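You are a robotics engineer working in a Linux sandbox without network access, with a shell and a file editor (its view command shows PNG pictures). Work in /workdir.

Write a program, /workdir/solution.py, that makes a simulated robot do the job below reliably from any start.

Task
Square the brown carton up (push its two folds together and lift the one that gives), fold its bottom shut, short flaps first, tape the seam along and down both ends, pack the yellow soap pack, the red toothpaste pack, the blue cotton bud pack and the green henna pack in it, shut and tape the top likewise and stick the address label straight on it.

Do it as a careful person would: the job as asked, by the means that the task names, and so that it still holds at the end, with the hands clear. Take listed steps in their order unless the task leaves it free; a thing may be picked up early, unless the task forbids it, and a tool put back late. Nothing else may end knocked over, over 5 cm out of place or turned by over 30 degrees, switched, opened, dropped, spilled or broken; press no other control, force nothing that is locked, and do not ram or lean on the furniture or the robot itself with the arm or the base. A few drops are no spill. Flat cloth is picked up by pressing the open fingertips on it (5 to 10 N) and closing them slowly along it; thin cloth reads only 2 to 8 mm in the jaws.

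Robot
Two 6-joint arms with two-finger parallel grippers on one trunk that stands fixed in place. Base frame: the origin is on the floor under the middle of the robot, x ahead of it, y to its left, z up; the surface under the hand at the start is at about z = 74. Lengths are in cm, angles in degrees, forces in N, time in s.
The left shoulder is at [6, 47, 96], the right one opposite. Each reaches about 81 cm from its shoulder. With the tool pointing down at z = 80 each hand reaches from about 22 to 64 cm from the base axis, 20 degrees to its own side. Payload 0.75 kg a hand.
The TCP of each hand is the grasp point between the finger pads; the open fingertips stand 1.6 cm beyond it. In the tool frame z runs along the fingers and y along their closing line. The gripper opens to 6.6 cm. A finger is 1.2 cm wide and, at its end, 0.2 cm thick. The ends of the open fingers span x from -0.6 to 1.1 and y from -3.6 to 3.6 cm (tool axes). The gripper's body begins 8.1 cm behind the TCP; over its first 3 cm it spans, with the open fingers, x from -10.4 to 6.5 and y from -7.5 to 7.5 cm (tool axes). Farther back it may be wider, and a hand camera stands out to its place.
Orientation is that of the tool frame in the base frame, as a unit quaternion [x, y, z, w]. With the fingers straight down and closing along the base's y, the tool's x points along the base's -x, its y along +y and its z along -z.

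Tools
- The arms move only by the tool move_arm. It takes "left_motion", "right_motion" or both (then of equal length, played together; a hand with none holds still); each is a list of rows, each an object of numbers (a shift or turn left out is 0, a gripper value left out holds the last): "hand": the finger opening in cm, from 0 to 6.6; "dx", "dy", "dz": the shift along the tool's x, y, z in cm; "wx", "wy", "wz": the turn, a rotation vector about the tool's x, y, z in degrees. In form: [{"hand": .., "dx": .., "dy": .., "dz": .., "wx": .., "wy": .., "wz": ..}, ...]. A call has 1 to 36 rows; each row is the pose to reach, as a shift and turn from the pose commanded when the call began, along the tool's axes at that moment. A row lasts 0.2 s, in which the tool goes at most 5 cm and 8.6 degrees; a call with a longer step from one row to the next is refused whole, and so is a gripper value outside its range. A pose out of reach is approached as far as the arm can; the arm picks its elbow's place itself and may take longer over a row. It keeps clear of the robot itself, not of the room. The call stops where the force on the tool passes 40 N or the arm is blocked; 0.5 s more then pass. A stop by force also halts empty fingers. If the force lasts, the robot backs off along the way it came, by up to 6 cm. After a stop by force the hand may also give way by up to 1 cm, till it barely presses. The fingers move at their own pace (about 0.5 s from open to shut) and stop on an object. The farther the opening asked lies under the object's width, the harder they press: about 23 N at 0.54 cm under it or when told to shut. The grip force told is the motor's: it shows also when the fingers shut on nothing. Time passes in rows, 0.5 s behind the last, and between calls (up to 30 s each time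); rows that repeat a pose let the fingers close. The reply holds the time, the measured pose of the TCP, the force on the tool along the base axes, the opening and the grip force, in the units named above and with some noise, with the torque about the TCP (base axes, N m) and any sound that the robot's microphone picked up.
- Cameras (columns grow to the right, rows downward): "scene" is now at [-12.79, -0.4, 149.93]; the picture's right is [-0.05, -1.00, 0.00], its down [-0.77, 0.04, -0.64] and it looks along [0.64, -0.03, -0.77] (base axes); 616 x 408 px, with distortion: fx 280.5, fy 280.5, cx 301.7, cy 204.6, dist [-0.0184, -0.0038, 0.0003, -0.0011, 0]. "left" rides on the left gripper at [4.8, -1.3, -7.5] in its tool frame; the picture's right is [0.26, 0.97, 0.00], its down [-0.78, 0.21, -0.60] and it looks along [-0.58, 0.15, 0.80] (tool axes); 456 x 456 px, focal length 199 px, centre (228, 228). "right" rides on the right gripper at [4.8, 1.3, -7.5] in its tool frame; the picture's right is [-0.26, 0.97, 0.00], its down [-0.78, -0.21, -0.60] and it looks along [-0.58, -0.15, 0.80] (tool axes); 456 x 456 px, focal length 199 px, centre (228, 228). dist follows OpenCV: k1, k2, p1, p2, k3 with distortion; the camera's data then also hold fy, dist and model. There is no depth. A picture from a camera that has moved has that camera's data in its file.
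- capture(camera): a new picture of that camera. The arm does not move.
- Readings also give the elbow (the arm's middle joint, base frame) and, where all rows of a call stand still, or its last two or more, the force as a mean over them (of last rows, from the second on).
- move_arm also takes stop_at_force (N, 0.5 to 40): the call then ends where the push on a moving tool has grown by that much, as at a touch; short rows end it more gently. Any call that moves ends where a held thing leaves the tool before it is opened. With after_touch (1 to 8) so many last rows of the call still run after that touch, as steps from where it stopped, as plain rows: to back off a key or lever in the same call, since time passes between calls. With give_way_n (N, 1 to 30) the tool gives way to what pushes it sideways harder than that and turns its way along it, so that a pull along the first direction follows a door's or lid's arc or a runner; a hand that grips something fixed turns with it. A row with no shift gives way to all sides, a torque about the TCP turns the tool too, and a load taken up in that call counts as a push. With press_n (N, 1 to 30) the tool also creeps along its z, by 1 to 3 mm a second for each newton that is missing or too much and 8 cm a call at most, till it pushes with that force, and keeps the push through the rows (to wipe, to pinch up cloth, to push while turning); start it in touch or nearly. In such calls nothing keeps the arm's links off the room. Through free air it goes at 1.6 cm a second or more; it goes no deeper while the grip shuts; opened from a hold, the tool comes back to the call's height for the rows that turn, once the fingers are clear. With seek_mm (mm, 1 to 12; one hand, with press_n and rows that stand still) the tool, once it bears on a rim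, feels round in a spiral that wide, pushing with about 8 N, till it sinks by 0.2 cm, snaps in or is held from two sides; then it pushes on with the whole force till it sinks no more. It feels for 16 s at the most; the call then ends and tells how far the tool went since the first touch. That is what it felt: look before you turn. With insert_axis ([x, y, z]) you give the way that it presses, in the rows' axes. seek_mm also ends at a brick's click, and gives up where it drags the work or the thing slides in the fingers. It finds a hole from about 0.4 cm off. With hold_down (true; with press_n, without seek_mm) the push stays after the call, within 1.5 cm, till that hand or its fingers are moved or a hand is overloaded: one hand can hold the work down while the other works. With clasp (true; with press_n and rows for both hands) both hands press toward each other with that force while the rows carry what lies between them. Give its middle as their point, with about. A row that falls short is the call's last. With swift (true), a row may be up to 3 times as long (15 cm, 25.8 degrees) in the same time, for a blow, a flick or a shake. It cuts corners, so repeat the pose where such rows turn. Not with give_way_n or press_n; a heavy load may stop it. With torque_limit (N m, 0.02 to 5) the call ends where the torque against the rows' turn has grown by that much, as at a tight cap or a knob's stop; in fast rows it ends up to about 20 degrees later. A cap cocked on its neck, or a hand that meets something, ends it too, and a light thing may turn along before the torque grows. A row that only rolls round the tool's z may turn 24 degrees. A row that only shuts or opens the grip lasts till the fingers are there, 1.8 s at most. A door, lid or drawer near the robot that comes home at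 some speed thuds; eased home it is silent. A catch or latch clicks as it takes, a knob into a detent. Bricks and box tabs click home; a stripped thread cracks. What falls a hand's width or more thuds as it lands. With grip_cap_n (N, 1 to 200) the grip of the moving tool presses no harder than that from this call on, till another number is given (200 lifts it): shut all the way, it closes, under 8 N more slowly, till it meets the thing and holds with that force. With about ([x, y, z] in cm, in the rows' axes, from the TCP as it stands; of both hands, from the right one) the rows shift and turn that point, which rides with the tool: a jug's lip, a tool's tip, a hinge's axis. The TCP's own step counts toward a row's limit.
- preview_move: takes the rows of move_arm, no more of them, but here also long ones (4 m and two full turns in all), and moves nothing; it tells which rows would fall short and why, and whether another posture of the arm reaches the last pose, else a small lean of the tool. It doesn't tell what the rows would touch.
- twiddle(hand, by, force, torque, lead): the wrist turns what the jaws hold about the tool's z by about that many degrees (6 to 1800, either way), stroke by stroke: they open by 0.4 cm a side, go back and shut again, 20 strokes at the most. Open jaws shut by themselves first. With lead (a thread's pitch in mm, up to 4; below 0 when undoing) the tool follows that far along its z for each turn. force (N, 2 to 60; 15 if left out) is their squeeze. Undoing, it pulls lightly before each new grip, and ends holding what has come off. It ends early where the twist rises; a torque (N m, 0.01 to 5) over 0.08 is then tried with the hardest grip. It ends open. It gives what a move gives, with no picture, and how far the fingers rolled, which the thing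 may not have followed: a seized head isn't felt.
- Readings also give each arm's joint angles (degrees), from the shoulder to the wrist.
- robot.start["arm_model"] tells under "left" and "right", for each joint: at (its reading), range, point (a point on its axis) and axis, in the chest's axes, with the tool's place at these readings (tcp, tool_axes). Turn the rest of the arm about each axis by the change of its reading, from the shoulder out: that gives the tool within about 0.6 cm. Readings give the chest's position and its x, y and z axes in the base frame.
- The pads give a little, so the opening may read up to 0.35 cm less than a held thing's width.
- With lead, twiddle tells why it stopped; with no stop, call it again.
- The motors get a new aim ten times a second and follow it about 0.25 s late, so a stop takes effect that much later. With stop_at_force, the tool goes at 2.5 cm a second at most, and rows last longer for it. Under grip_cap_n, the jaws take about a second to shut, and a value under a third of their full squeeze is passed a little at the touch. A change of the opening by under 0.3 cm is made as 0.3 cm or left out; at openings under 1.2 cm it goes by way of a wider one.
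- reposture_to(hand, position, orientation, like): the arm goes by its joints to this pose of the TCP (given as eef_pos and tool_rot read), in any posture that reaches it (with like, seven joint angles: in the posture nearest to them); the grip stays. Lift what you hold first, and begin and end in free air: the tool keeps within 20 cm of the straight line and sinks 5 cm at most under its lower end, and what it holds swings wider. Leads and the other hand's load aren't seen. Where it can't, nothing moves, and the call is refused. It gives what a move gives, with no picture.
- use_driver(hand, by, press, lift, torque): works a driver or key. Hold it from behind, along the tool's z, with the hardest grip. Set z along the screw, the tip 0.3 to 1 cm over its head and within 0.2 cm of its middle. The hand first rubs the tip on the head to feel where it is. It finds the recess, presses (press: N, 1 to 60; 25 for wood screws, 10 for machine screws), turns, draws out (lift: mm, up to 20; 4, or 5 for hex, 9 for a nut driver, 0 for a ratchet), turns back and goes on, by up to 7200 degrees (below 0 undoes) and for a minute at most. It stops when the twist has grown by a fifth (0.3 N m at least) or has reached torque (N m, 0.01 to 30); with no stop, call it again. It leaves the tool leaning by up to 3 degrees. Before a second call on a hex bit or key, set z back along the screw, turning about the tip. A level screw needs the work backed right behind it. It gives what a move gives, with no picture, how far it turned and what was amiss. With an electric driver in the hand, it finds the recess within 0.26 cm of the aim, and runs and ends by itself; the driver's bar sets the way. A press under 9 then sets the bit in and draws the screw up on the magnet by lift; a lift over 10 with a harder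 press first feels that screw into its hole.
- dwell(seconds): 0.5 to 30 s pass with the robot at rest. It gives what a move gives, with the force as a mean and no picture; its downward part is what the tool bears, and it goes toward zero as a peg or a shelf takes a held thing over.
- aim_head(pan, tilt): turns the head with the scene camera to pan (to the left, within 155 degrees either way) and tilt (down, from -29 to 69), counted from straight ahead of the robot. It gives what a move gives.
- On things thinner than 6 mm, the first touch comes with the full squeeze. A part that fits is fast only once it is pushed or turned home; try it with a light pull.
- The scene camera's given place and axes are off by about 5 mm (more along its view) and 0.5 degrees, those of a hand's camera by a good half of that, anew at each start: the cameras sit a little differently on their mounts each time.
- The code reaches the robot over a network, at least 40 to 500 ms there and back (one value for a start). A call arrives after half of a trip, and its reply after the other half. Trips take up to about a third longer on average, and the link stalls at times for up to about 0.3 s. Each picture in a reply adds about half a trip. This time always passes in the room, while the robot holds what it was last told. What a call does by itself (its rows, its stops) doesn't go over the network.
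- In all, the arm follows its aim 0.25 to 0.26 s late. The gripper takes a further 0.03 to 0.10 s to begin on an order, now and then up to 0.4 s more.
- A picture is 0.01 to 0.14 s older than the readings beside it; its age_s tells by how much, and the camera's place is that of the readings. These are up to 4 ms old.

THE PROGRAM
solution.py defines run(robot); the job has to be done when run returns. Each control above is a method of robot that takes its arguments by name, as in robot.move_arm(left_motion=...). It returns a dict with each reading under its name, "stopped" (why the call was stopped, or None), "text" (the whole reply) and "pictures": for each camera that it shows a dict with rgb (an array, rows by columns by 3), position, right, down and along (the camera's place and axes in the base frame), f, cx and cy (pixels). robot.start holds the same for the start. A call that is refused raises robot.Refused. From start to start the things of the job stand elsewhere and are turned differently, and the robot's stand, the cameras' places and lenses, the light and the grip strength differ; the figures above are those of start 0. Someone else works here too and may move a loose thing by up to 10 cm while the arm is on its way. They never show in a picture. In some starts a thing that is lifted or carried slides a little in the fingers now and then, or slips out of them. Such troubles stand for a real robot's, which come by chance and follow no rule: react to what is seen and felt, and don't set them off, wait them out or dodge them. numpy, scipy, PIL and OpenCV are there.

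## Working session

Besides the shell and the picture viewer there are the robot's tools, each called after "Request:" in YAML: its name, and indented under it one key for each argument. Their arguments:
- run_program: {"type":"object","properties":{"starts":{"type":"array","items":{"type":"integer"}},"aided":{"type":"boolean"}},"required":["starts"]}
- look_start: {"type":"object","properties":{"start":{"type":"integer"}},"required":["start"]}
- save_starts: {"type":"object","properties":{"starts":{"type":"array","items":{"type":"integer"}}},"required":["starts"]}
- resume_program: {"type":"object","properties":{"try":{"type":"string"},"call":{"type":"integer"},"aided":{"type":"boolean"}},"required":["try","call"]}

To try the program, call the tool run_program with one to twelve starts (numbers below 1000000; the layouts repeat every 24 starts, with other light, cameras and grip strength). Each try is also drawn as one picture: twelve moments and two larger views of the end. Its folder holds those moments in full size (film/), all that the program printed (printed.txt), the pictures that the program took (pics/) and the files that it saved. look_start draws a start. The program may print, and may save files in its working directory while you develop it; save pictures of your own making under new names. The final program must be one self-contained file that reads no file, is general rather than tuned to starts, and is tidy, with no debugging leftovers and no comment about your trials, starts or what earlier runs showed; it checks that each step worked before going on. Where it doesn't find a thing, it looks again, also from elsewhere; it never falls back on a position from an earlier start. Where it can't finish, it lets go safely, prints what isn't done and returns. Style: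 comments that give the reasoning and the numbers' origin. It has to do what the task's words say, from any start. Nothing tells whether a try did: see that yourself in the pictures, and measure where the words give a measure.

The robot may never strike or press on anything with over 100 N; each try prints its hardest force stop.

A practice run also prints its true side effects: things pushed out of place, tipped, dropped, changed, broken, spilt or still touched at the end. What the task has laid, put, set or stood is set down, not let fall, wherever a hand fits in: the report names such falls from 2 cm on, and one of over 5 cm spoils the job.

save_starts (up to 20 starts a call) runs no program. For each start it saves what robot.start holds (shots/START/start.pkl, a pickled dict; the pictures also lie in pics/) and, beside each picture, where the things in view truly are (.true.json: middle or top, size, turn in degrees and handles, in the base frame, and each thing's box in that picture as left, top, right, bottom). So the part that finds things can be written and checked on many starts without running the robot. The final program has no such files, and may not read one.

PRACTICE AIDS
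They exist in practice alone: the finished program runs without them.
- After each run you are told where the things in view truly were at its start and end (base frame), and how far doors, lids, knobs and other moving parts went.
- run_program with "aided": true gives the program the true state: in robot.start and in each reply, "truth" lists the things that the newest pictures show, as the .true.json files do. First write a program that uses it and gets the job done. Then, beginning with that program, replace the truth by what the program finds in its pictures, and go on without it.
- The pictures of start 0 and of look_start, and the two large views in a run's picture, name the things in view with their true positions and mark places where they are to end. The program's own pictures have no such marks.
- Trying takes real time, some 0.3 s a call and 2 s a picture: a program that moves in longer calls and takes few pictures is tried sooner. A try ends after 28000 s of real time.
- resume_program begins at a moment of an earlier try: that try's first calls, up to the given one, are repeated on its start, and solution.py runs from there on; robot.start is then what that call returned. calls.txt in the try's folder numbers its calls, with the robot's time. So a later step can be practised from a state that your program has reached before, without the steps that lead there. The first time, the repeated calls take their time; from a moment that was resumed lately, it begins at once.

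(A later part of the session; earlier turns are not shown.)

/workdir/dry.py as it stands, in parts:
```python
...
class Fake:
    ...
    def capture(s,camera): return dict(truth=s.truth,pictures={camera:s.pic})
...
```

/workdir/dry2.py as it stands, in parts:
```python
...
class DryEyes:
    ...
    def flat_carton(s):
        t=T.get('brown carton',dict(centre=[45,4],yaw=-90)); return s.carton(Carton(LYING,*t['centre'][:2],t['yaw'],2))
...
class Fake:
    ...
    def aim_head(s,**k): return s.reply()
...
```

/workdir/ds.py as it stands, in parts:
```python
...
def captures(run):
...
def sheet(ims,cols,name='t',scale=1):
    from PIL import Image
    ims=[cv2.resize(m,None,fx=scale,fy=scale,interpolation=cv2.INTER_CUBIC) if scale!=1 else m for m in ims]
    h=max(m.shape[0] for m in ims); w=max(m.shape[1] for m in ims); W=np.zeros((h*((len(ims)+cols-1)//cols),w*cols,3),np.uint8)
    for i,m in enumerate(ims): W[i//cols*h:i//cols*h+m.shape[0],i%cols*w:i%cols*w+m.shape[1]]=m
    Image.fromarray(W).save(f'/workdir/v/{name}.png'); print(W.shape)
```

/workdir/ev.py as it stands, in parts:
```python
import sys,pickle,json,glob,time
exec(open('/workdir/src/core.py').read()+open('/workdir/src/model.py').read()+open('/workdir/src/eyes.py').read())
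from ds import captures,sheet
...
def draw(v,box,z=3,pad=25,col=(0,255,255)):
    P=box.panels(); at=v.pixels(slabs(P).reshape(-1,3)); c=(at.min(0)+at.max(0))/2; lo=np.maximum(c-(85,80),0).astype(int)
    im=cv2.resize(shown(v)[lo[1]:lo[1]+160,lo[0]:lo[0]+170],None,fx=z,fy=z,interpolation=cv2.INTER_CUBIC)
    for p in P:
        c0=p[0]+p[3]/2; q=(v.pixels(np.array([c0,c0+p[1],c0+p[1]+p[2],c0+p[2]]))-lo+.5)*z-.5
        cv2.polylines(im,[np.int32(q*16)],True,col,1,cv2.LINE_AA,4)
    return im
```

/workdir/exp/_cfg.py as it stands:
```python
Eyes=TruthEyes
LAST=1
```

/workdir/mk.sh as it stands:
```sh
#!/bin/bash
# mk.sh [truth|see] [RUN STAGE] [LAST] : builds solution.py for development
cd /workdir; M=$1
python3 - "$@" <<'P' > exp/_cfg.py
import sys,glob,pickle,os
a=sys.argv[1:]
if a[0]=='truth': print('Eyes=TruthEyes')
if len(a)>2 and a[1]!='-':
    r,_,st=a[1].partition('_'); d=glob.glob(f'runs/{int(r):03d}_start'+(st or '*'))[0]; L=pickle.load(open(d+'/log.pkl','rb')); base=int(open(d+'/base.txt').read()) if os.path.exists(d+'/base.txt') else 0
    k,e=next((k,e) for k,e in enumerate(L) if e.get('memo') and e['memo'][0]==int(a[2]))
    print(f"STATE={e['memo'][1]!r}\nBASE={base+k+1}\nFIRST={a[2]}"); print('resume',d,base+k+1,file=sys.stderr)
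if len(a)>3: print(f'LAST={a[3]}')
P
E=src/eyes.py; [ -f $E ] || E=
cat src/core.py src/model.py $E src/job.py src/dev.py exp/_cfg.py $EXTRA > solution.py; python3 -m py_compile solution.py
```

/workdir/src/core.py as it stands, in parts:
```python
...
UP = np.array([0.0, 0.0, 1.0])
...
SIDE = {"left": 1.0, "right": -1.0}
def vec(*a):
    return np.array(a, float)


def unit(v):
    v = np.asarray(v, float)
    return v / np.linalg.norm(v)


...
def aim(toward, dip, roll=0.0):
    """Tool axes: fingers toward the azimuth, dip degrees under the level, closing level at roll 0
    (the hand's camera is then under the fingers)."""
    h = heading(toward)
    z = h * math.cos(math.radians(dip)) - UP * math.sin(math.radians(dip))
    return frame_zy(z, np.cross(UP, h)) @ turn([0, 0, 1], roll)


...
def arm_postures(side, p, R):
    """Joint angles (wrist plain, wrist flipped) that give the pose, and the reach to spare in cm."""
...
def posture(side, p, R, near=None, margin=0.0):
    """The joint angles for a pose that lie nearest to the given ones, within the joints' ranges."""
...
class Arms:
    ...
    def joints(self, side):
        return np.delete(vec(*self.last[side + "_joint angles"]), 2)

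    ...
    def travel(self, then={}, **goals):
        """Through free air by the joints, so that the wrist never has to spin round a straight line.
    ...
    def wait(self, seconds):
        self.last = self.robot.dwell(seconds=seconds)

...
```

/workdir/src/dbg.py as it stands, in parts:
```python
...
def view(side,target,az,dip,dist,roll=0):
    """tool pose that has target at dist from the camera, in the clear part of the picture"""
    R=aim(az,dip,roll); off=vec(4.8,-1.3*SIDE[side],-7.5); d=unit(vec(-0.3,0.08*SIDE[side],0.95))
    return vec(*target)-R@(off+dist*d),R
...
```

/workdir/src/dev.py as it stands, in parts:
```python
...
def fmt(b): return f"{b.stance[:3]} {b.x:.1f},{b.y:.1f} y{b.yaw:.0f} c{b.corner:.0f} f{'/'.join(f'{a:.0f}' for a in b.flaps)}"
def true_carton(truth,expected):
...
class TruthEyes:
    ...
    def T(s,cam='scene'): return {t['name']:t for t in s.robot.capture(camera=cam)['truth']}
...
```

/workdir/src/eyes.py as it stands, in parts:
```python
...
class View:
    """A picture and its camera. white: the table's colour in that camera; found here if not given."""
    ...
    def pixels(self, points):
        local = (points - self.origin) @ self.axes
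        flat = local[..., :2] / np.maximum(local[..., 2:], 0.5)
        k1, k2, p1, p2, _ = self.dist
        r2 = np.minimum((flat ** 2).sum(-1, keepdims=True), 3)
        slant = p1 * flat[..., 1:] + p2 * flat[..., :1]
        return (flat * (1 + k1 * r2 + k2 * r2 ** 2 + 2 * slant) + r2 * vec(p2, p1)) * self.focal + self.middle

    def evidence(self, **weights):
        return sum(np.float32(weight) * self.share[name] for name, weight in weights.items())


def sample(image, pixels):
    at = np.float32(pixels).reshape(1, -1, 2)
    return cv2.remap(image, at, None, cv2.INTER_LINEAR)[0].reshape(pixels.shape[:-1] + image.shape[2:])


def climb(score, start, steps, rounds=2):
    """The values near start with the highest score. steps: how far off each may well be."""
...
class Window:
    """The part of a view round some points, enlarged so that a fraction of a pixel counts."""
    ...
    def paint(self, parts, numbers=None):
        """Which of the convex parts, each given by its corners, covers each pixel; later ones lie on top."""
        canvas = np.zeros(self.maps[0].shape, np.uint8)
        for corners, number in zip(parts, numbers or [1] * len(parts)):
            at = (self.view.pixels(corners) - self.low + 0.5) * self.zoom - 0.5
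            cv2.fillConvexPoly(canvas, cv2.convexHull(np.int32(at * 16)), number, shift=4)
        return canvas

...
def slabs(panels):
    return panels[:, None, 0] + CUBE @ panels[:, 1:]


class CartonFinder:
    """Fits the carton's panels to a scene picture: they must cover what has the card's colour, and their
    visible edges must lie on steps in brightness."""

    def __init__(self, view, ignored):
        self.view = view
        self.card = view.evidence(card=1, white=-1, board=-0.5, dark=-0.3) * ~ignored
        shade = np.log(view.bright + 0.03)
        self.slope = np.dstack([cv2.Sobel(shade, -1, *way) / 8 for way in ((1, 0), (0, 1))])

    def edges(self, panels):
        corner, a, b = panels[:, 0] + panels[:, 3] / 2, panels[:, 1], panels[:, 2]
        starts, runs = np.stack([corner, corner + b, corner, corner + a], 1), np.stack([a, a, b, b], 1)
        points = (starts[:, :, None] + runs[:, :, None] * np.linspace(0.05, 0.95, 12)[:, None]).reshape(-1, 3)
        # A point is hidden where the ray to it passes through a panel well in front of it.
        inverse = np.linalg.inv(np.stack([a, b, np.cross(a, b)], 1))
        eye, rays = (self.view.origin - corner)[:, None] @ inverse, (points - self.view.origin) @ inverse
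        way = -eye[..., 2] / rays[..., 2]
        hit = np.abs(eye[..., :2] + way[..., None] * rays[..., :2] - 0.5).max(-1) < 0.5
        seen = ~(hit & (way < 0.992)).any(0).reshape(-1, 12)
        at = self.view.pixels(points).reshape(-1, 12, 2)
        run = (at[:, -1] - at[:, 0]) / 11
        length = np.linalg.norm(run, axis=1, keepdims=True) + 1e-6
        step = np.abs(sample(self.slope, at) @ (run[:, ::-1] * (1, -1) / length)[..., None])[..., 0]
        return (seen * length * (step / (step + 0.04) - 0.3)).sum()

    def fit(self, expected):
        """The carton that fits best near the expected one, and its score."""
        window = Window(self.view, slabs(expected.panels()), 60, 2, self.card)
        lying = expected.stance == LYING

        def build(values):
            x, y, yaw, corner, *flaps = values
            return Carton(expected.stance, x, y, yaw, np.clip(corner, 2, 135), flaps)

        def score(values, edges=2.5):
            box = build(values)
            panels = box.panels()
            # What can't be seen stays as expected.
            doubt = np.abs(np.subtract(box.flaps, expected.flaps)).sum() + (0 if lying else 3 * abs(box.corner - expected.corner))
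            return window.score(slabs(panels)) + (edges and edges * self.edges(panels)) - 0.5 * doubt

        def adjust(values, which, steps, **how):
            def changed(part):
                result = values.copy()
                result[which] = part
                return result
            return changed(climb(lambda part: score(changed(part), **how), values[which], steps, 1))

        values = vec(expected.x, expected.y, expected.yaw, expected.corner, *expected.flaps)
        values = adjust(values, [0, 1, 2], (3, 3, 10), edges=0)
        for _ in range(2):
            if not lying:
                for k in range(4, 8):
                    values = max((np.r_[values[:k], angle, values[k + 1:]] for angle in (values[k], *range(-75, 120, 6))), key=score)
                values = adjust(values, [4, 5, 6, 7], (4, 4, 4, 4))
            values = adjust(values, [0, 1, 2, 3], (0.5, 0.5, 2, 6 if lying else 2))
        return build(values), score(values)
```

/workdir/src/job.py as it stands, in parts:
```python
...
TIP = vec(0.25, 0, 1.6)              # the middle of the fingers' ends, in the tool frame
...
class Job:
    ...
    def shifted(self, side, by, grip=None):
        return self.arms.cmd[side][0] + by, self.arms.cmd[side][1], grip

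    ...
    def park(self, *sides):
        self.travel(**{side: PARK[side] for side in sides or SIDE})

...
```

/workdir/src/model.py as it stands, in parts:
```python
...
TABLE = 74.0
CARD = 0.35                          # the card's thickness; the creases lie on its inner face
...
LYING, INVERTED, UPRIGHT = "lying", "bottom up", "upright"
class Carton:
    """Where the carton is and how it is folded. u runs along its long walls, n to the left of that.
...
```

View /workdir/v/t.png

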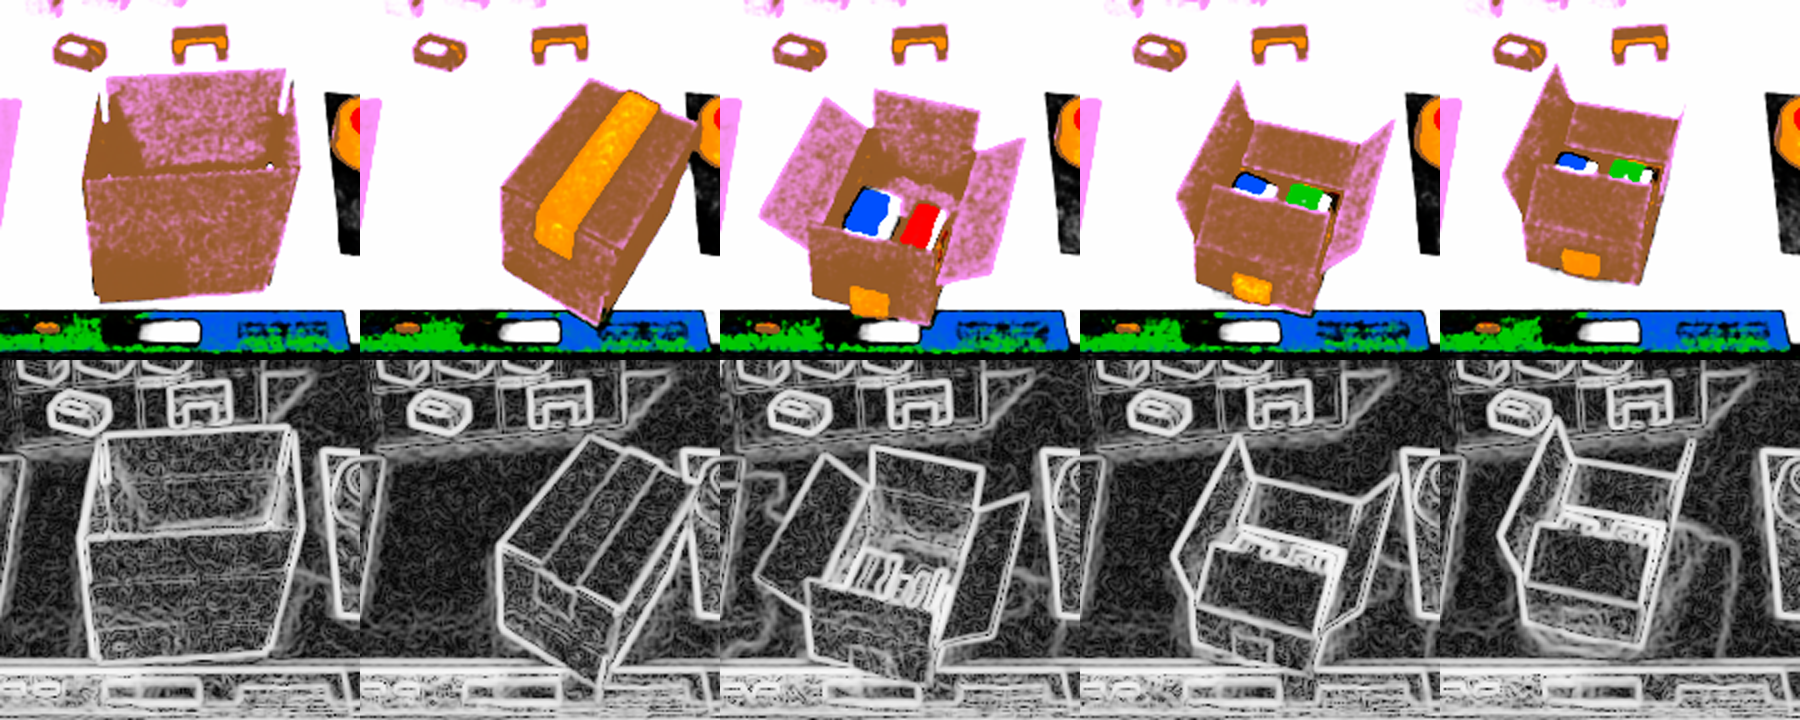

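```bash
cd /workdir && python3 - <<'P'
s=open('/workdir/src/eyes.py').read()
a=s.index('class CartonFinder')
s=s[:a]+'''class CartonFinder:
    """Fits the carton's panels to a scene picture: they must cover what has the card's colour, and their
    visible edges must lie on steps in brightness."""

    # Of each wall and its two flaps; an edge that two panels share counts half for each.
    SHARES = np.tile([0.5, 0.5, 0.5, 0.5] + 2 * [0.5, 1, 1, 1], 4)[:, None]

    def __init__(self, view, clutter=None):
        self.view = view
        # The card's inner face has the colour of the packs' board, so it counts once the board is known as clutter.
        self.card = view.evidence(card=1, white=-1, board=-0.3 if clutter is None else 1, dark=-0.3)
        if clutter is not None:
            self.card[clutter] = np.minimum(self.card[clutter], 0)
        shade = np.log(view.bright + 0.03)
        self.slope = np.dstack([cv2.Sobel(shade, -1, *way) / 8 for way in ((1, 0), (0, 1))])

    def edges(self, panels):
        corner, a, b = panels[:, 0] + panels[:, 3] / 2, panels[:, 1], panels[:, 2]
        starts, runs = np.stack([corner, corner + b, corner, corner + a], 1), np.stack([a, a, b, b], 1)
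        points = (starts[:, :, None] + runs[:, :, None] * np.linspace(0.05, 0.95, 12)[:, None]).reshape(-1, 3)
        # A point is hidden where the ray to it passes through a panel well in front of it.
        inverse = np.linalg.inv(panels[:, 1:])
        eye, rays = (self.view.origin - corner)[:, None] @ inverse, (points - self.view.origin) @ inverse
        way = -eye[..., 2] / rays[..., 2]
        hit = np.abs(eye[..., :2] + way[..., None] * rays[..., :2] - 0.5).max(-1) < 0.5
        seen = ~(hit & (way < 0.992)).any(0).reshape(-1, 12)
        at = self.view.pixels(points).reshape(-1, 12, 2)
        run = (at[:, -1] - at[:, 0]) / 11
        length = np.linalg.norm(run, axis=1, keepdims=True) + 1e-6
        step = np.abs(sample(self.slope, at) @ (run[:, ::-1] * (1, -1) / length)[..., None])[..., 0]
        # The edges of a panel that is seen edge-on fall together, and must not claim the same step again.
        facing = np.repeat(np.clip(np.abs(eye[..., 2]) * CARD / 14, 0.2, 1), 4)[:, None]
        return (self.SHARES * facing * seen * length * (step / (step + 0.04) - 0.3)).sum()

    def fit(self, expected):
        """The carton that fits best near the expected one, and its score."""
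        window = Window(self.view, slabs(expected.panels()), 60, 2, self.card)
        lying = expected.stance == LYING

        def build(values):
            x, y, yaw, corner, *flaps = values
            return Carton(expected.stance, x, y, yaw, np.clip(corner, 2, 135), flaps)

        def score(values, edges=4):
            box = build(values)
            panels = box.panels()
            # What can't be seen stays as expected.
            doubt = np.abs(np.subtract(box.flaps, expected.flaps)).sum() + (0 if lying else 5 * abs(box.corner - expected.corner))
            return window.score(slabs(panels)) + (edges and edges * self.edges(panels)) - 0.8 * doubt

        def adjust(values, which, steps, **how):
            def changed(part):
                result = values.copy()
                result[which] = part
                return result
            return changed(climb(lambda part: score(changed(part), **how), values[which], steps, 1))

        values = vec(expected.x, expected.y, expected.yaw, expected.corner, *expected.flaps)
        values = adjust(values, [0, 1, 2], (3, 3, 10), edges=0)
        for reach in (3, 1, 0.5):
            if not lying:
                for k in (6, 7, 4, 5):
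                    values = max((np.r_[values[:k], angle, values[k + 1:]] for angle in (values[k], *range(-75, 120, 6))), key=score)
                values = adjust(values, [4, 5, 6, 7], (4, 4, 4, 4))
            values = adjust(values, [0, 1, 2, 3], reach * vec(0.5, 0.5, 2, 6 if lying else 1))
        return build(values), score(values)

    def misfit(self, box):
        """The share of the carton's outline that is not card, plus the card round it that it leaves out."""
        corners = slabs(box.panels())
        window = Window(self.view, corners, 15, 1, self.card)
        covered, card = window.paint(corners) > 0, window.maps[0]
        return (np.maximum(card, 0)[~covered].sum() + np.maximum(-card - 0.3, 0)[covered].sum()) / max(covered.sum(), 1)
'''
open('/workdir/src/eyes.py','w').write(s)
P
cat > exp/v1.py <<'E'
exec(open('/workdir/ev.py').read())
ims=[]
for run in sys.argv[1:]:
    C=captures(run); v=View(C[0]['pic']); white=v.white
    b,_=CartonFinder(v).fit(Carton(*next(c for c in C if c['who']=='carton')['expected']))
    w=Window(v,vec(0,0,0),9999,1,v.bright); own=cv2.dilate(w.paint(slabs(b.panels())),np.ones((7,7)))>0
    clutter=(cv2.dilate(np.uint8(v.evidence(white=1,dark=1)<.5),np.ones((5,5)))>0)&~own
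    for c in C:
        if c['who']!='carton': continue
        e=Carton(*c['expected']); v=View(c['pic'],white); t=time.time()
        F=CartonFinder(v,clutter); b,sc=F.fit(e); T=true_carton(c['truth'],e)
        print(run,c['n'],f'{time.time()-t:.1f}s',fmt(b),'|',(f"{T.stance[:3]} d {b.x-T.x:.1f},{b.y-T.y:.1f} y{b.yaw-T.yaw:.0f} c{b.corner-T.corner:.0f} f{np.round(np.subtract(b.flaps,T.flaps)).astype(int)} {T.unseen}" if T else None),f'{sc:.0f} {F.misfit(b):.3f}')
        ims.append(draw(v,b,2))
sheet(ims[-30:],6,scale=.85)
E
python3 exp/v1.py 64_1 | tail -19; python3 exp/v1.py 64_11 64_16 63
```

```text
64_1 113 0.3s lyi 37.2,-5.5 y-92 c90 f0/0/0/0 | lyi d 0.1,-0.5 y-0 c-0 f[0 0 0 0]  11178 0.015
64_1 128 1.2s bot 38.5,-5.0 y-86 c86 f18/-4/4/-0 | bot d 0.6,0.1 y-0 c5 f[18 -4  4  0] 23 11880 0.027
64_1 140 1.2s bot 39.5,-11.5 y-32 c86 f112/115/-0/8 | bot d 0.3,-0.5 y1 c-4 f[6 2 0 9] c02 8855 0.025
64_1 149 1.1s bot 40.0,-11.6 y-33 c89 f101/105/52/56 | bot d 0.3,-0.7 y1 c-1 f[ 6  0 -1  3] c0 8844 0.023
64_1 199 1.1s bot 39.9,-11.9 y-32 c88 f91/91/88/98 | bot d 0.4,-0.6 y0 c1 f[  1 -18  -3   7] 0 6371 0.022
64_1 216 1.1s upr 35.1,-2.4 y-18 c94 f4/-3/-0/9 | upr d -0.1,-0.5 y-1 c4 f[ 4 -4  0 10] c0 8298 0.021
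64_1 226 1.0s upr 38.7,-4.0 y-19 c93 f2/-2/1/8 | upr d -0.1,-0.3 y-1 c3 f[ 2 -2  1  9] c02 8026 0.027
64_1 237 1.1s upr 39.0,-4.0 y-19 c94 f1/0/-57/-47 | upr d 0.3,-0.5 y-2 c4 f[ 1  0 -2  0] c0 11093 0.018
64_1 248 1.1s upr 39.0,-4.0 y-19 c93 f2/0/-56/-50 | upr d 0.4,-0.6 y-0 c1 f[ 2  0 -1 -3] 13 11092 0.021
64_1 268 1.0s upr 39.0,-4.0 y-19 c93 f2/-0/-57/-50 | upr d 0.4,-0.6 y0 c0 f[ 2  0 -2 -3] 01 10680 0.026
64_1 286 1.0s upr 39.0,-4.5 y-19 c93 f2/-0/-57/-50 | upr d 0.4,-0.6 y-0 c1 f[ 2  0 -2 -3] 01 10208 0.028
64_1 306 1.0s upr 39.0,-4.4 y-20 c94 f2/-0/-57/-49 | upr d 0.4,-0.5 y-1 c1 f[ 2  0 -2 -2] 03 9873 0.034
64_1 316 1.1s upr 39.0,-4.7 y-20 c93 f1/-0/-56/-50 | upr d 0.5,-0.5 y-2 c3 f[ 1  0 -2 -3] c0 9611 0.038
64_1 330 1.4s upr 39.3,-12.6 y-31 c93 f1/1/-54/-47 | upr d 0.5,-0.6 y-0 c1 f[1 0 1 0] 02 9407 0.031
64_1 358 1.7s upr 39.8,-9.0 y-29 c101 f52/101/-25/3 | upr d -0.4,-2.1 y-9 c8 f[-43  -3 -79  31] 02 6922 0.078
64_1 368 1.4s upr 44.5,-0.1 y-2 c91 f60/100/41/-15 | upr d 0.3,2.3 y13 c1 f[-35  -5  57  -7] c01 5102 0.146
64_1 378 1.1s upr 49.0,-3.0 y-13 c90 f54/111/-14/-7 | upr d 0.2,-0.4 y-0 c0 f[-41   7   2   0] c01 6212 0.038
64_1 381 1.1s upr 49.0,-3.0 y-13 c90 f54/111/-14/-7 | upr d 0.2,-0.4 y-0 c-0 f[-41   7   1   1] c01 6197 0.036
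(1360, 1734, 3)
64_11 18 0.3s lyi 36.9,6.0 y-87 c2 f0/0/0/0 | lyi d -0.1,0.3 y-0 c0 f[0 0 0 0] c 8266 0.013
64_11 26 0.3s lyi 34.5,4.9 y-90 c2 f0/0/0/0 | lyi d -0.2,0.2 y-0 c0 f[0 0 0 0] c 9020 0.009
64_11 37 0.3s lyi 34.5,4.7 y-90 c2 f0/0/0/0 | lyi d -0.2,0.2 y-0 c0 f[0 0 0 0] c 9025 0.007
64_11 54 0.3s lyi 34.3,4.6 y-90 c25 f0/0/0/0 | lyi d -0.3,0.3 y-0 c1 f[0 0 0 0]  9444 0.010
64_11 74 0.3s lyi 28.6,-3.8 y-32 c92 f0/0/0/0 | lyi d -4.2,-7.3 y60 c58 f[0 0 0 0]  6321 0.161
64_11 92 0.3s lyi 32.0,-7.9 y-93 c91 f0/0/0/0 | lyi d 0.2,0.1 y0 c-0 f[0 0 0 0] c 8028 0.018
64_11 107 1.1s bot 39.1,-4.8 y-96 c93 f-1/-1/-0/0 | bot d 0.2,0.2 y-0 c1 f[-1 -1  0  0] 23 7963 0.024
64_11 117 1.2s bot 39.1,-10.3 y-34 c88 f99/104/1/1 | bot d 0.0,0.4 y0 c-2 f[-7  3  1  0] c02 6924 0.034
64_11 126 1.1s bot 38.9,-10.4 y-34 c89 f83/99/53/53 | bot d -0.1,0.3 y1 c-1 f[-12  -2  -1   0] c02 6418 0.026
64_11 175 1.1s bot 39.3,-10.6 y-33 c89 f102/112/100/95 | bot d 0.2,0.2 y0 c0 f[12 22 10  4] 012 4726 0.021
64_11 192 1.4s upr 37.7,-2.5 y-18 c87 f45/-0/-7/0 | lyi d 1.9,8.2 y-87 c-2 f[45  0 -7  0]  5074 0.027
64_11 195 0.5s lyi 39.7,0.0 y69 c96 f0/0/0/0 | lyi d 3.9,10.8 y-1 c8 f[0 0 0 0]  3324 0.163
64_11 198 0.4s lyi 39.7,-0.1 y69 c96 f0/0/0/0 | lyi d 3.9,10.6 y-1 c8 f[0 0 0 0]  3323 0.163
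64_16 18 0.3s lyi 49.3,4.4 y-100 c2 f0/0/0/0 | lyi d 0.5,0.3 y0 c0 f[0 0 0 0] c 7065 0.007
64_16 26 0.3s lyi 42.0,5.1 y-89 c3 f0/0/0/0 | lyi d 0.2,0.3 y-0 c1 f[0 0 0 0] c 7079 0.006
64_16 45 0.3s lyi 44.0,7.8 y-85 c4 f0/0/0/0 | lyi d 0.2,0.3 y-1 c2 f[0 0 0 0] c 7303 0.007
64_16 52 0.5s lyi 41.9,5.2 y-90 c4 f0/0/0/0 | lyi d 0.2,0.2 y-1 c2 f[0 0 0 0] c 7056 0.007
64_16 69 0.5s lyi 42.4,4.9 y-89 c26 f0/0/0/0 | lyi d 0.4,0.3 y0 c-1 f[0 0 0 0]  7910 0.008
64_16 87 0.6s lyi 42.5,-8.3 y-87 c89 f0/0/0/0 | lyi d 0.4,0.2 y-0 c-1 f[0 0 0 0]  7497 0.013
64_16 102 1.7s bot 42.1,-4.0 y-99 c96 f-2/-1/0/-2 | bot d 0.7,0.2 y-0 c-0 f[-3 -1  0 -2] 3 8465 0.020
64_16 114 1.9s bot 42.9,-12.2 y-35 c90 f95/99/-3/2 | bot d 0.3,0.2 y0 c0 f[-3 -5 -3  2] c2 6934 0.023
64_16 118 1.9s bot 43.0,-12.1 y-35 c89 f94/104/-2/-0 | bot d 0.4,0.3 y0 c-1 f[-5  0 -2  0] c2 6937 0.020
64_16 121 1.8s bot 43.1,-12.2 y-35 c91 f96/100/-2/1 | bot d 0.4,0.2 y-0 c1 f[-2 -4 -2  0] c2 6919 0.026
64_16 124 1.8s bot 43.1,-12.2 y-36 c91 f97/100/-2/0 | bot d 0.4,0.3 y-0 c1 f[-1 -4 -2  0] c2 6883 0.028
64_16 127 1.9s bot 43.1,-12.1 y-36 c90 f94/103/-2/-0 | bot d 0.4,0.4 y-0 c-0 f[-4 -1 -2 -1] c2 6933 0.025
63 79 1.8s bot 38.5,-11.6 y-32 c88 f89/112/51/56 | bot d -0.7,0.1 y0 c0 f[-6  7 -3  2] 02 7908 0.041
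63 122 1.9s bot 38.6,-11.6 y-32 c87 f88/84/61/97 | bot d -0.5,0.1 y1 c-0 f[ -2 -22 -29   7] 02 5916 0.041
63 138 1.6s upr 37.1,-2.8 y-16 c93 f5/-0/2/11 | upr d -0.8,0.3 y-1 c3 f[ 5  0  2 12] c0 7133 0.071
63 150 1.3s upr 37.1,-2.9 y-19 c93 f4/-1/-52/-49 | upr d -0.9,0.3 y-2 c3 f[ 4 -1  2 -1] c0 10048 0.057
63 162 1.1s upr 37.1,-2.9 y-18 c93 f4/-1/-53/-49 | upr d -0.8,0.2 y-0 c-0 f[ 4 -1  1  0] 13 10053 0.057
63 182 1.2s upr 37.4,-3.0 y-19 c94 f3/-1/-55/-48 | upr d -0.6,0.0 y-1 c1 f[ 3 -1 -1  0] 13 9631 0.059
63 202 1.2s upr 37.7,-3.3 y-19 c94 f3/0/-54/-49 | upr d -0.6,0.1 y-1 c1 f[3 0 0 0] 01 9201 0.064
63 222 1.2s upr 37.8,-3.3 y-19 c94 f3/-0/-53/-49 | upr d -0.5,0.1 y-1 c1 f[ 3  0  1 -1] 3 8799 0.068
63 232 1.2s upr 37.7,-3.3 y-19 c95 f3/-0/-54/-49 | upr d -0.6,0.1 y-2 c5 f[3 0 0 0] c0 8601 0.075
63 245 1.2s upr 37.9,-11.9 y-33 c93 f3/1/-50/-47 | upr d -0.5,0.0 y-1 c1 f[3 1 4 1] 02 8357 0.069
63 270 1.2s upr 37.9,-12.1 y-33 c95 f88/97/46/49 | upr d -0.7,0.3 y-1 c5 f[-1  1  0 -2] c 5959 0.074
63 316 1.2s upr 38.0,-12.2 y-33 c92 f84/96/93/89 | upr d -0.7,0.2 y0 c-0 f[-6  0  2 -2]  4510 0.049
63 330 1.3s upr 40.5,-7.6 y-0 c93 f72/99/93/103 | upr d -0.9,0.3 y-1 c3 f[-18   4   3  13] c2 3858 0.062
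63 353 1.1s upr 40.4,-7.6 y0 c92 f91/72/98/103 | upr d -0.9,0.4 y0 c-1 f[  1 -24   7  13]  2551 0.196
(1360, 1734, 3)
```

```bash
cd /workdir && python3 - <<'P'
exec(open('/workdir/ev.py').read())
ims=[]
for run in ('64_1','64_4','64_11','64_16'):
    C=captures(run); white=View(C[0]['pic']).white
    for c in C[1:3]:
        v=View(c['pic'],white)
        for side in SIDE:
            p=vec(*c['last'][side+'_eef_pos']); R=Rot.from_quat(c['last'][side+'_tool_rot']).as_matrix()
            at=v.pixels(p+R@TIP); lo=(at-28).astype(int); z=7
            im=cv2.resize(np.clip(c['pic']['rgb']/white*235,0,255).astype(np.uint8)[lo[1]:lo[1]+56,lo[0]:lo[0]+56],None,fx=z,fy=z,interpolation=cv2.INTER_CUBIC)
            P=np.array([(x,y,zz) for zz,xs,ys in((1.6,(-.55,.55),(-.2,.2)),(-3.5,(-2.3,2.3),(-1.6,1.6))) for x in xs for y in ys])
            q=(v.pixels(p+P@R.T)-lo+.5)*z-.5
            cv2.polylines(im,[cv2.convexHull(np.int32(q*16))],True,(255,0,0),1,cv2.LINE_AA,4); ims.append(im)
sheet(ims,4,scale=.9)
P
```

```text
(1412, 1412, 3)
```

View /workdir/v/t.png

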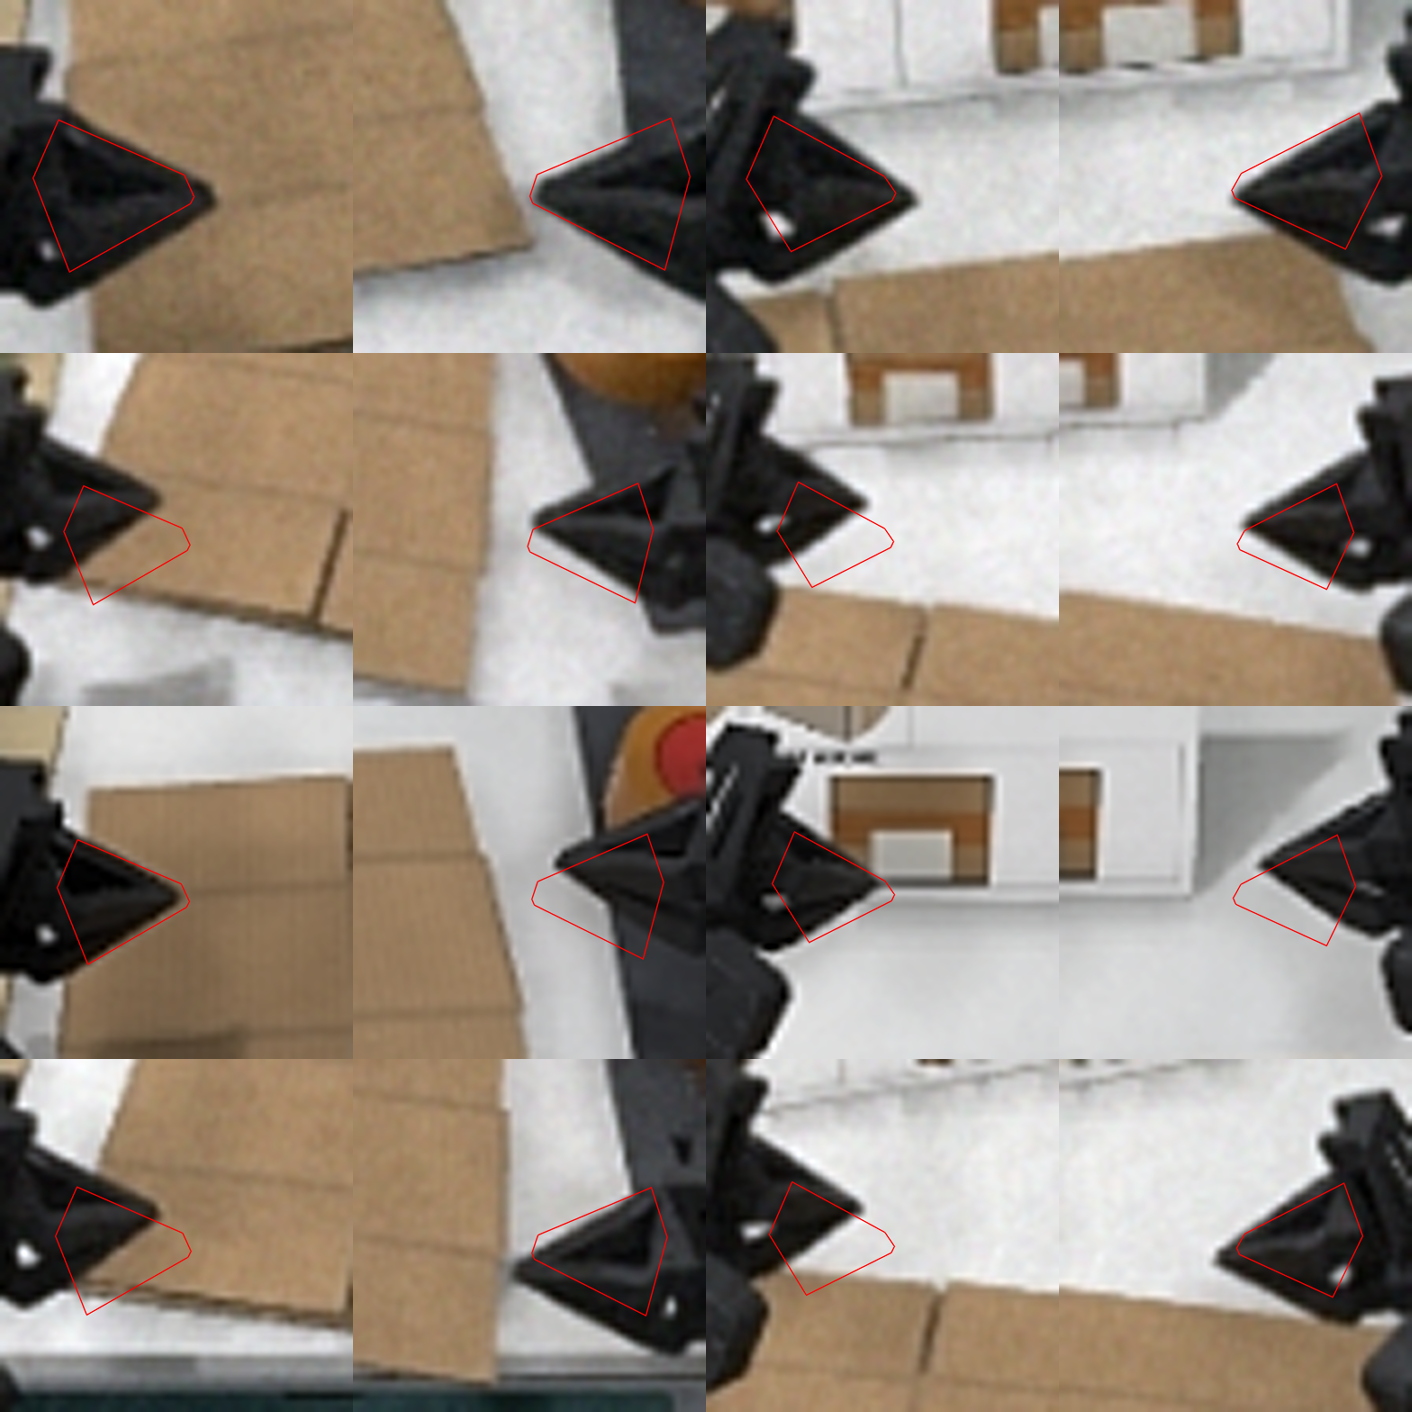

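```bash
cd /workdir
cat > exp/x2.py <<'E'
HULL=np.array([(0,0,1.6),(0,7.5,-9),(0,-7.5,-9),(7,0,-8.5),(-11.5,0,-11),(0,0,-20),(0,5,-5),(0,-5,-5)],float)
def steps(self):
    def go():
        self.arms.last=self.robot.aim_head(pan=0,tilt=48); self.park(); b=self.eyes.flat_carton()
        c=vec(b.x,b.y,TABLE)+7.5*b.u; rng=np.random.default_rng(1)
        for side,s in SIDE.items():
            n=0
            while n<16:
                R=aim(-s*rng.uniform(-10,110),rng.uniform(20,88),rng.choice([0,90,-90,180])+rng.uniform(-15,15))
                along=R@unit([-.58,.15*s,.8]); 
                if along[2]>-.62: continue
                p=c+vec(*rng.uniform(-4,4,2),0)-rng.uniform(22,30)*along-R@vec(4.8,-1.3*s,-7.5)
                H=p+HULL@R.T
                if H[:,2].min()<86 or H[:,0].min()<22 or H[:,0].max()>c[0]+17: continue
                try: q=posture(side,p,R,near=self.arms.joints(side),margin=8)
                except OutOfReach: continue
                if abs(q[4])<18 or arm_postures(side,p,R)[1]<2: continue
                try:
                    self.travel(**{side:(p+6*UP,R,6.6)}); self.go(**{side:(p,R,6.6 if n%2 else 0)})
                except (Trouble,self.robot.Refused) as t: print(side,str(t)[:80]); continue
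                self.arms.wait(.5)
                self.robot.capture(camera=side)
                if n%2==0: self.robot.capture(camera='scene')
                self.arms.wait(.5); n+=1
                self.arms.go(**{side:self.shifted(side,6*UP)})
            self.park(side)
        self.eyes.T()
    return [('calib data',go)]
Job.steps=steps
E
cp src/eyes.py /tmp/e.py; EXTRA=exp/x2.py ./mk.sh truth && python3 dry2.py 1 | tail -5
```

```text
    ^^^^^^^^^^^^^^^^^^
  File "solution.py", line 1306, in __getattr__
    f=getattr(s.r,n)
 AttributeError("'Fake' object has no attribute 'capture'")
time 9.799999999999999
```

```bash
cd /workdir && cat dry2.py
```

```text
#!/usr/bin/env python3
"""dry2.py START [first last] : whole job on a kinematic stand-in; reports reach, joint margins, near misses"""
import sys,pickle,glob,json,numpy as np,math,linecache
from scipy.spatial.transform import Rotation as Rot
from dry import hand_points
G={}; exec(compile(open('/workdir/solution.py').read(),'solution.py','exec'),G); G['FAKE']=True
globals().update({k:G[k] for k in 'vec Carton LYING INVERTED UPRIGHT turn UP aim ROLLER arm_postures JOINT_LO JOINT_HI angle_between FULL PACKS wrap heading'.split()})
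S=int(sys.argv[1]); T={}
for f in glob.glob(f'/workdir/shots/{S}/pics/*.true.json'):
    d=json.load(open(f)); d=d if isinstance(d,list) else d.get('things',d)
    for t in d: T[t['name']]=t
lab=T['address label']; gy=lab['yaw']+90
GUN=(vec(*lab['centre'])+turn(UP,gy)@vec(-3.2,13.8,-4.6),gy)
OFF,H=vec(12.5,3.5,14.2),aim(0,38,180).T
GP=np.array([(3.6+5.3*G['cos'](a),1+5.3*G['sin'](a),z) for a in range(0,360,20) for z in (-2.9,2.9)]+[(x,y,z) for x in (-15,-11,-7) for y in (-2.9,-.7) for z in (-1.5,1.5)]+[(x,y,z) for x in (4,7,10,13) for y in (-4.6,-3,-0.7) for z in (-2.9,2.9)])
class DryEyes:
    def __init__(s,arms): s.arms=arms
    def survey(s):
        b=T.get('beige parts board',dict(centre=[48.8,25.8],yaw=90)); e=b['centre'][0]-(21.5 if abs(b['yaw'])>45 else 12)
        F.boxes['leaflet']=(vec(e+49,3,88),(3,20,15),turn([0,1,0],17)); return e,b['centre'][1]-(6.6 if abs(b['yaw'])>45 else 13.2)
    def flat_carton(s):
        t=T.get('brown carton',dict(centre=[45,4],yaw=-90)); return s.carton(Carton(LYING,*t['centre'][:2],t['yaw'],2))
    def carton(s,b): F.box=b; return b
    def gun(s): return GUN
    def gun_close(s,c,y): return c,y
    def held_gun(s): F.carry=OFF+(GP-ROLLER)@H.T; return OFF,H
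    def pack(s,n): t=T[FULL[n]]; F.width=PACKS[n][1]; F.boxes.pop(n[:4],0); return vec(*t['centre']),wrap(t['yaw']+30,180)-30
    def pack_close(s,n,c,y): return c,y
    def label(s): return vec(*lab['centre']),gy
    def __getattr__(s,n):
        if n=='KEEP' or n.startswith('__'): raise AttributeError
        return lambda *a,**k: True
class Fake:
    class Refused(Exception): pass
    def __init__(s):
        s.start=pickle.load(open(f'/workdir/shots/{S}/start.pkl','rb')); s.t=0; s.box=None; s.carry=None; s.width=0
        s.cmd={k:(vec(*s.start[k+'_eef_pos']),Rot.from_quat(s.start[k+'_tool_rot']).as_matrix()) for k in('left','right')}
        s.q={k:np.delete(np.array(s.start[k+'_joint angles']),2) for k in s.cmd}; s.g={k:6.6 for k in s.cmd}
        I=np.eye(3); R=turn(UP,gy)
        s.boxes=dict(table=(vec(0,0,64),(200,200,10),I),platform=(vec(0,0,73),(17,60,10),I),roll=(GUN[0]+R@vec(3.6,1,0),(5,5,2.9),R),handle=(GUN[0]+R@vec(-9,-1.8,0),(6.5,1.2,1.5),R),feeder=(vec(*lab['centre'])+R@vec(3,0,-4),(5.5,5,4),R))
        for n,f in FULL.items(): t=T[f]; s.boxes[n[:4]]=(vec(*t['centre']),np.array(t['size'])/2,turn(UP,t['yaw']))
    def reply(s):
        r=dict(stopped=None,t=s.t)
        for k,(p,R) in s.cmd.items():
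            r[k+'_eef_pos']=list(p); r[k+'_tool_rot']=list(Rot.from_matrix(R).as_quat()); r[k+'_joint angles']=list(np.insert(s.q[k],2,0)); r[k+'_opening']=max(s.g[k],s.width if k=='left' else 0)
        r['heard']='rip snap'
        return r
    def dwell(s,seconds): return s.reply()
    def aim_head(s,**k): return s.reply()
    def reposture_to(s,hand,position,orientation,like):
        q=np.delete(np.array(like),2); print(f'      repost {hand} dq={np.round(q-s.q[hand])} {s.at()[0]}')
        s.cmd[hand]=(np.array(position),Rot.from_quat(orientation).as_matrix()); s.q[hand]=q; s.t+=3; return s.reply()
    def at(s):
        fr=sys._getframe(2); st=[]
        while fr: st.append((fr.f_code.co_name,fr.f_lineno)); fr=fr.f_back
        free=any(n=='travel' for n,_ in st); n,l=next((n,l) for n,l in st if n not in('g','play','go','travel','repost','park','settle','move_arm','reposture_to'))
        return f"{n}:{l-OFFSET}{'T' if free else ''}",free
    def move_arm(s,**kw):
        out=[]; clouds={}; where,free=s.at()
        n=max(len(v) for k,v in kw.items() if k.endswith('_motion')); s.t+=0.2*n+1
        boxes=dict(s.boxes); pan=s.box.panels() if s.box else []
        for k in s.cmd:
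            rows=kw.get(k+'_motion'); p0,R0=s.cmd[k]
            HP=lambda: np.r_[hand_points(s.g[k]),s.carry if k=='right' and s.carry is not None else np.zeros((0,3))]
            if not rows: clouds[k]=[p0+HP()@R0.T]*n; continue
            spare=99; marg=999; pitch=999; jump=0; low={}; clouds[k]=[]; pp,RR=p0,R0
            for r in rows:
                p=p0+R0@np.array([r.get(a,0) for a in('dx','dy','dz')]); R=R0@Rot.from_rotvec([r.get(a,0) for a in('wx','wy','wz')],degrees=True).as_matrix()
                if np.linalg.norm(p-pp)>5 or angle_between(R,RR)>8.6: out.append('STEP TOO LONG')
                pp,RR=p,R; s.g[k]=r.get('hand',s.g[k])
                if k=='right' and s.g[k]>4: s.carry=None
                both,sp=arm_postures(k,p,R); q=min(both,key=lambda q:np.abs(q-s.q[k]).sum())
                spare=min(spare,sp); m=np.minimum(q-JOINT_LO,JOINT_HI-q)
                if m.min()<marg: marg=m.min(); mj=m.argmin()+1
                pitch=min(pitch,abs(q[4])); jump=max(jump,np.abs(q-s.q[k]).max()); s.q[k]=q
                P=p+HP()@R.T; clouds[k].append(P); Q=P if free else P[16:]
                for nm,(c,h,M) in boxes.items():
                    if nm in('roll','handle') and s.carry is not None: continue
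                    d=np.abs((Q-c)@M)-h; d=np.where((d<0).all(1),d.max(1),np.linalg.norm(np.maximum(d,0),axis=1)).min(); low[nm]=min(low.get(nm,99),d)
                if free:
                    for o,a,b,t in pan:
                        X=Q-o; e=X-np.clip(X@a/(a@a),0,1)[:,None]*a-np.clip(X@b/(b@b),0,1)[:,None]*b; low['CARTON']=min(low.get('CARTON',99),np.linalg.norm(e,axis=1).min())
            s.cmd[k]=(p,R)
            lim=2.5 if free else 0.8
            fl=[f'sp{spare:.1f}']*int(spare<2)+[f'm{marg:.0f}(j{mj})']*int(marg<7)+[f'pit{pitch:.0f}']*int(pitch<10)+[f'jmp{jump:.0f}']*int(jump>20)+[f'{a}={b:.1f}' for a,b in low.items() if b<lim]
            if fl: out.append(k[0]+' '+' '.join(fl))
        hh=min(np.linalg.norm(a[::2,None]-b[None,::2],axis=2).min() for a,b in zip(*clouds.values()))
        if hh<4: out.append(f'HANDS {hh:.1f}')
        if out: print(f"   {where} "+' | '.join(out))
        return s.reply()
OFFSET=next(i for i,l in enumerate(open('/workdir/solution.py')) if '- the job' in l)-2
F=Fake(); G['Eyes']=DryEyes; G['STATE']=None; G['FIRST']=0; G['LAST']=99; G['run'](F); print('time',F.t)
```

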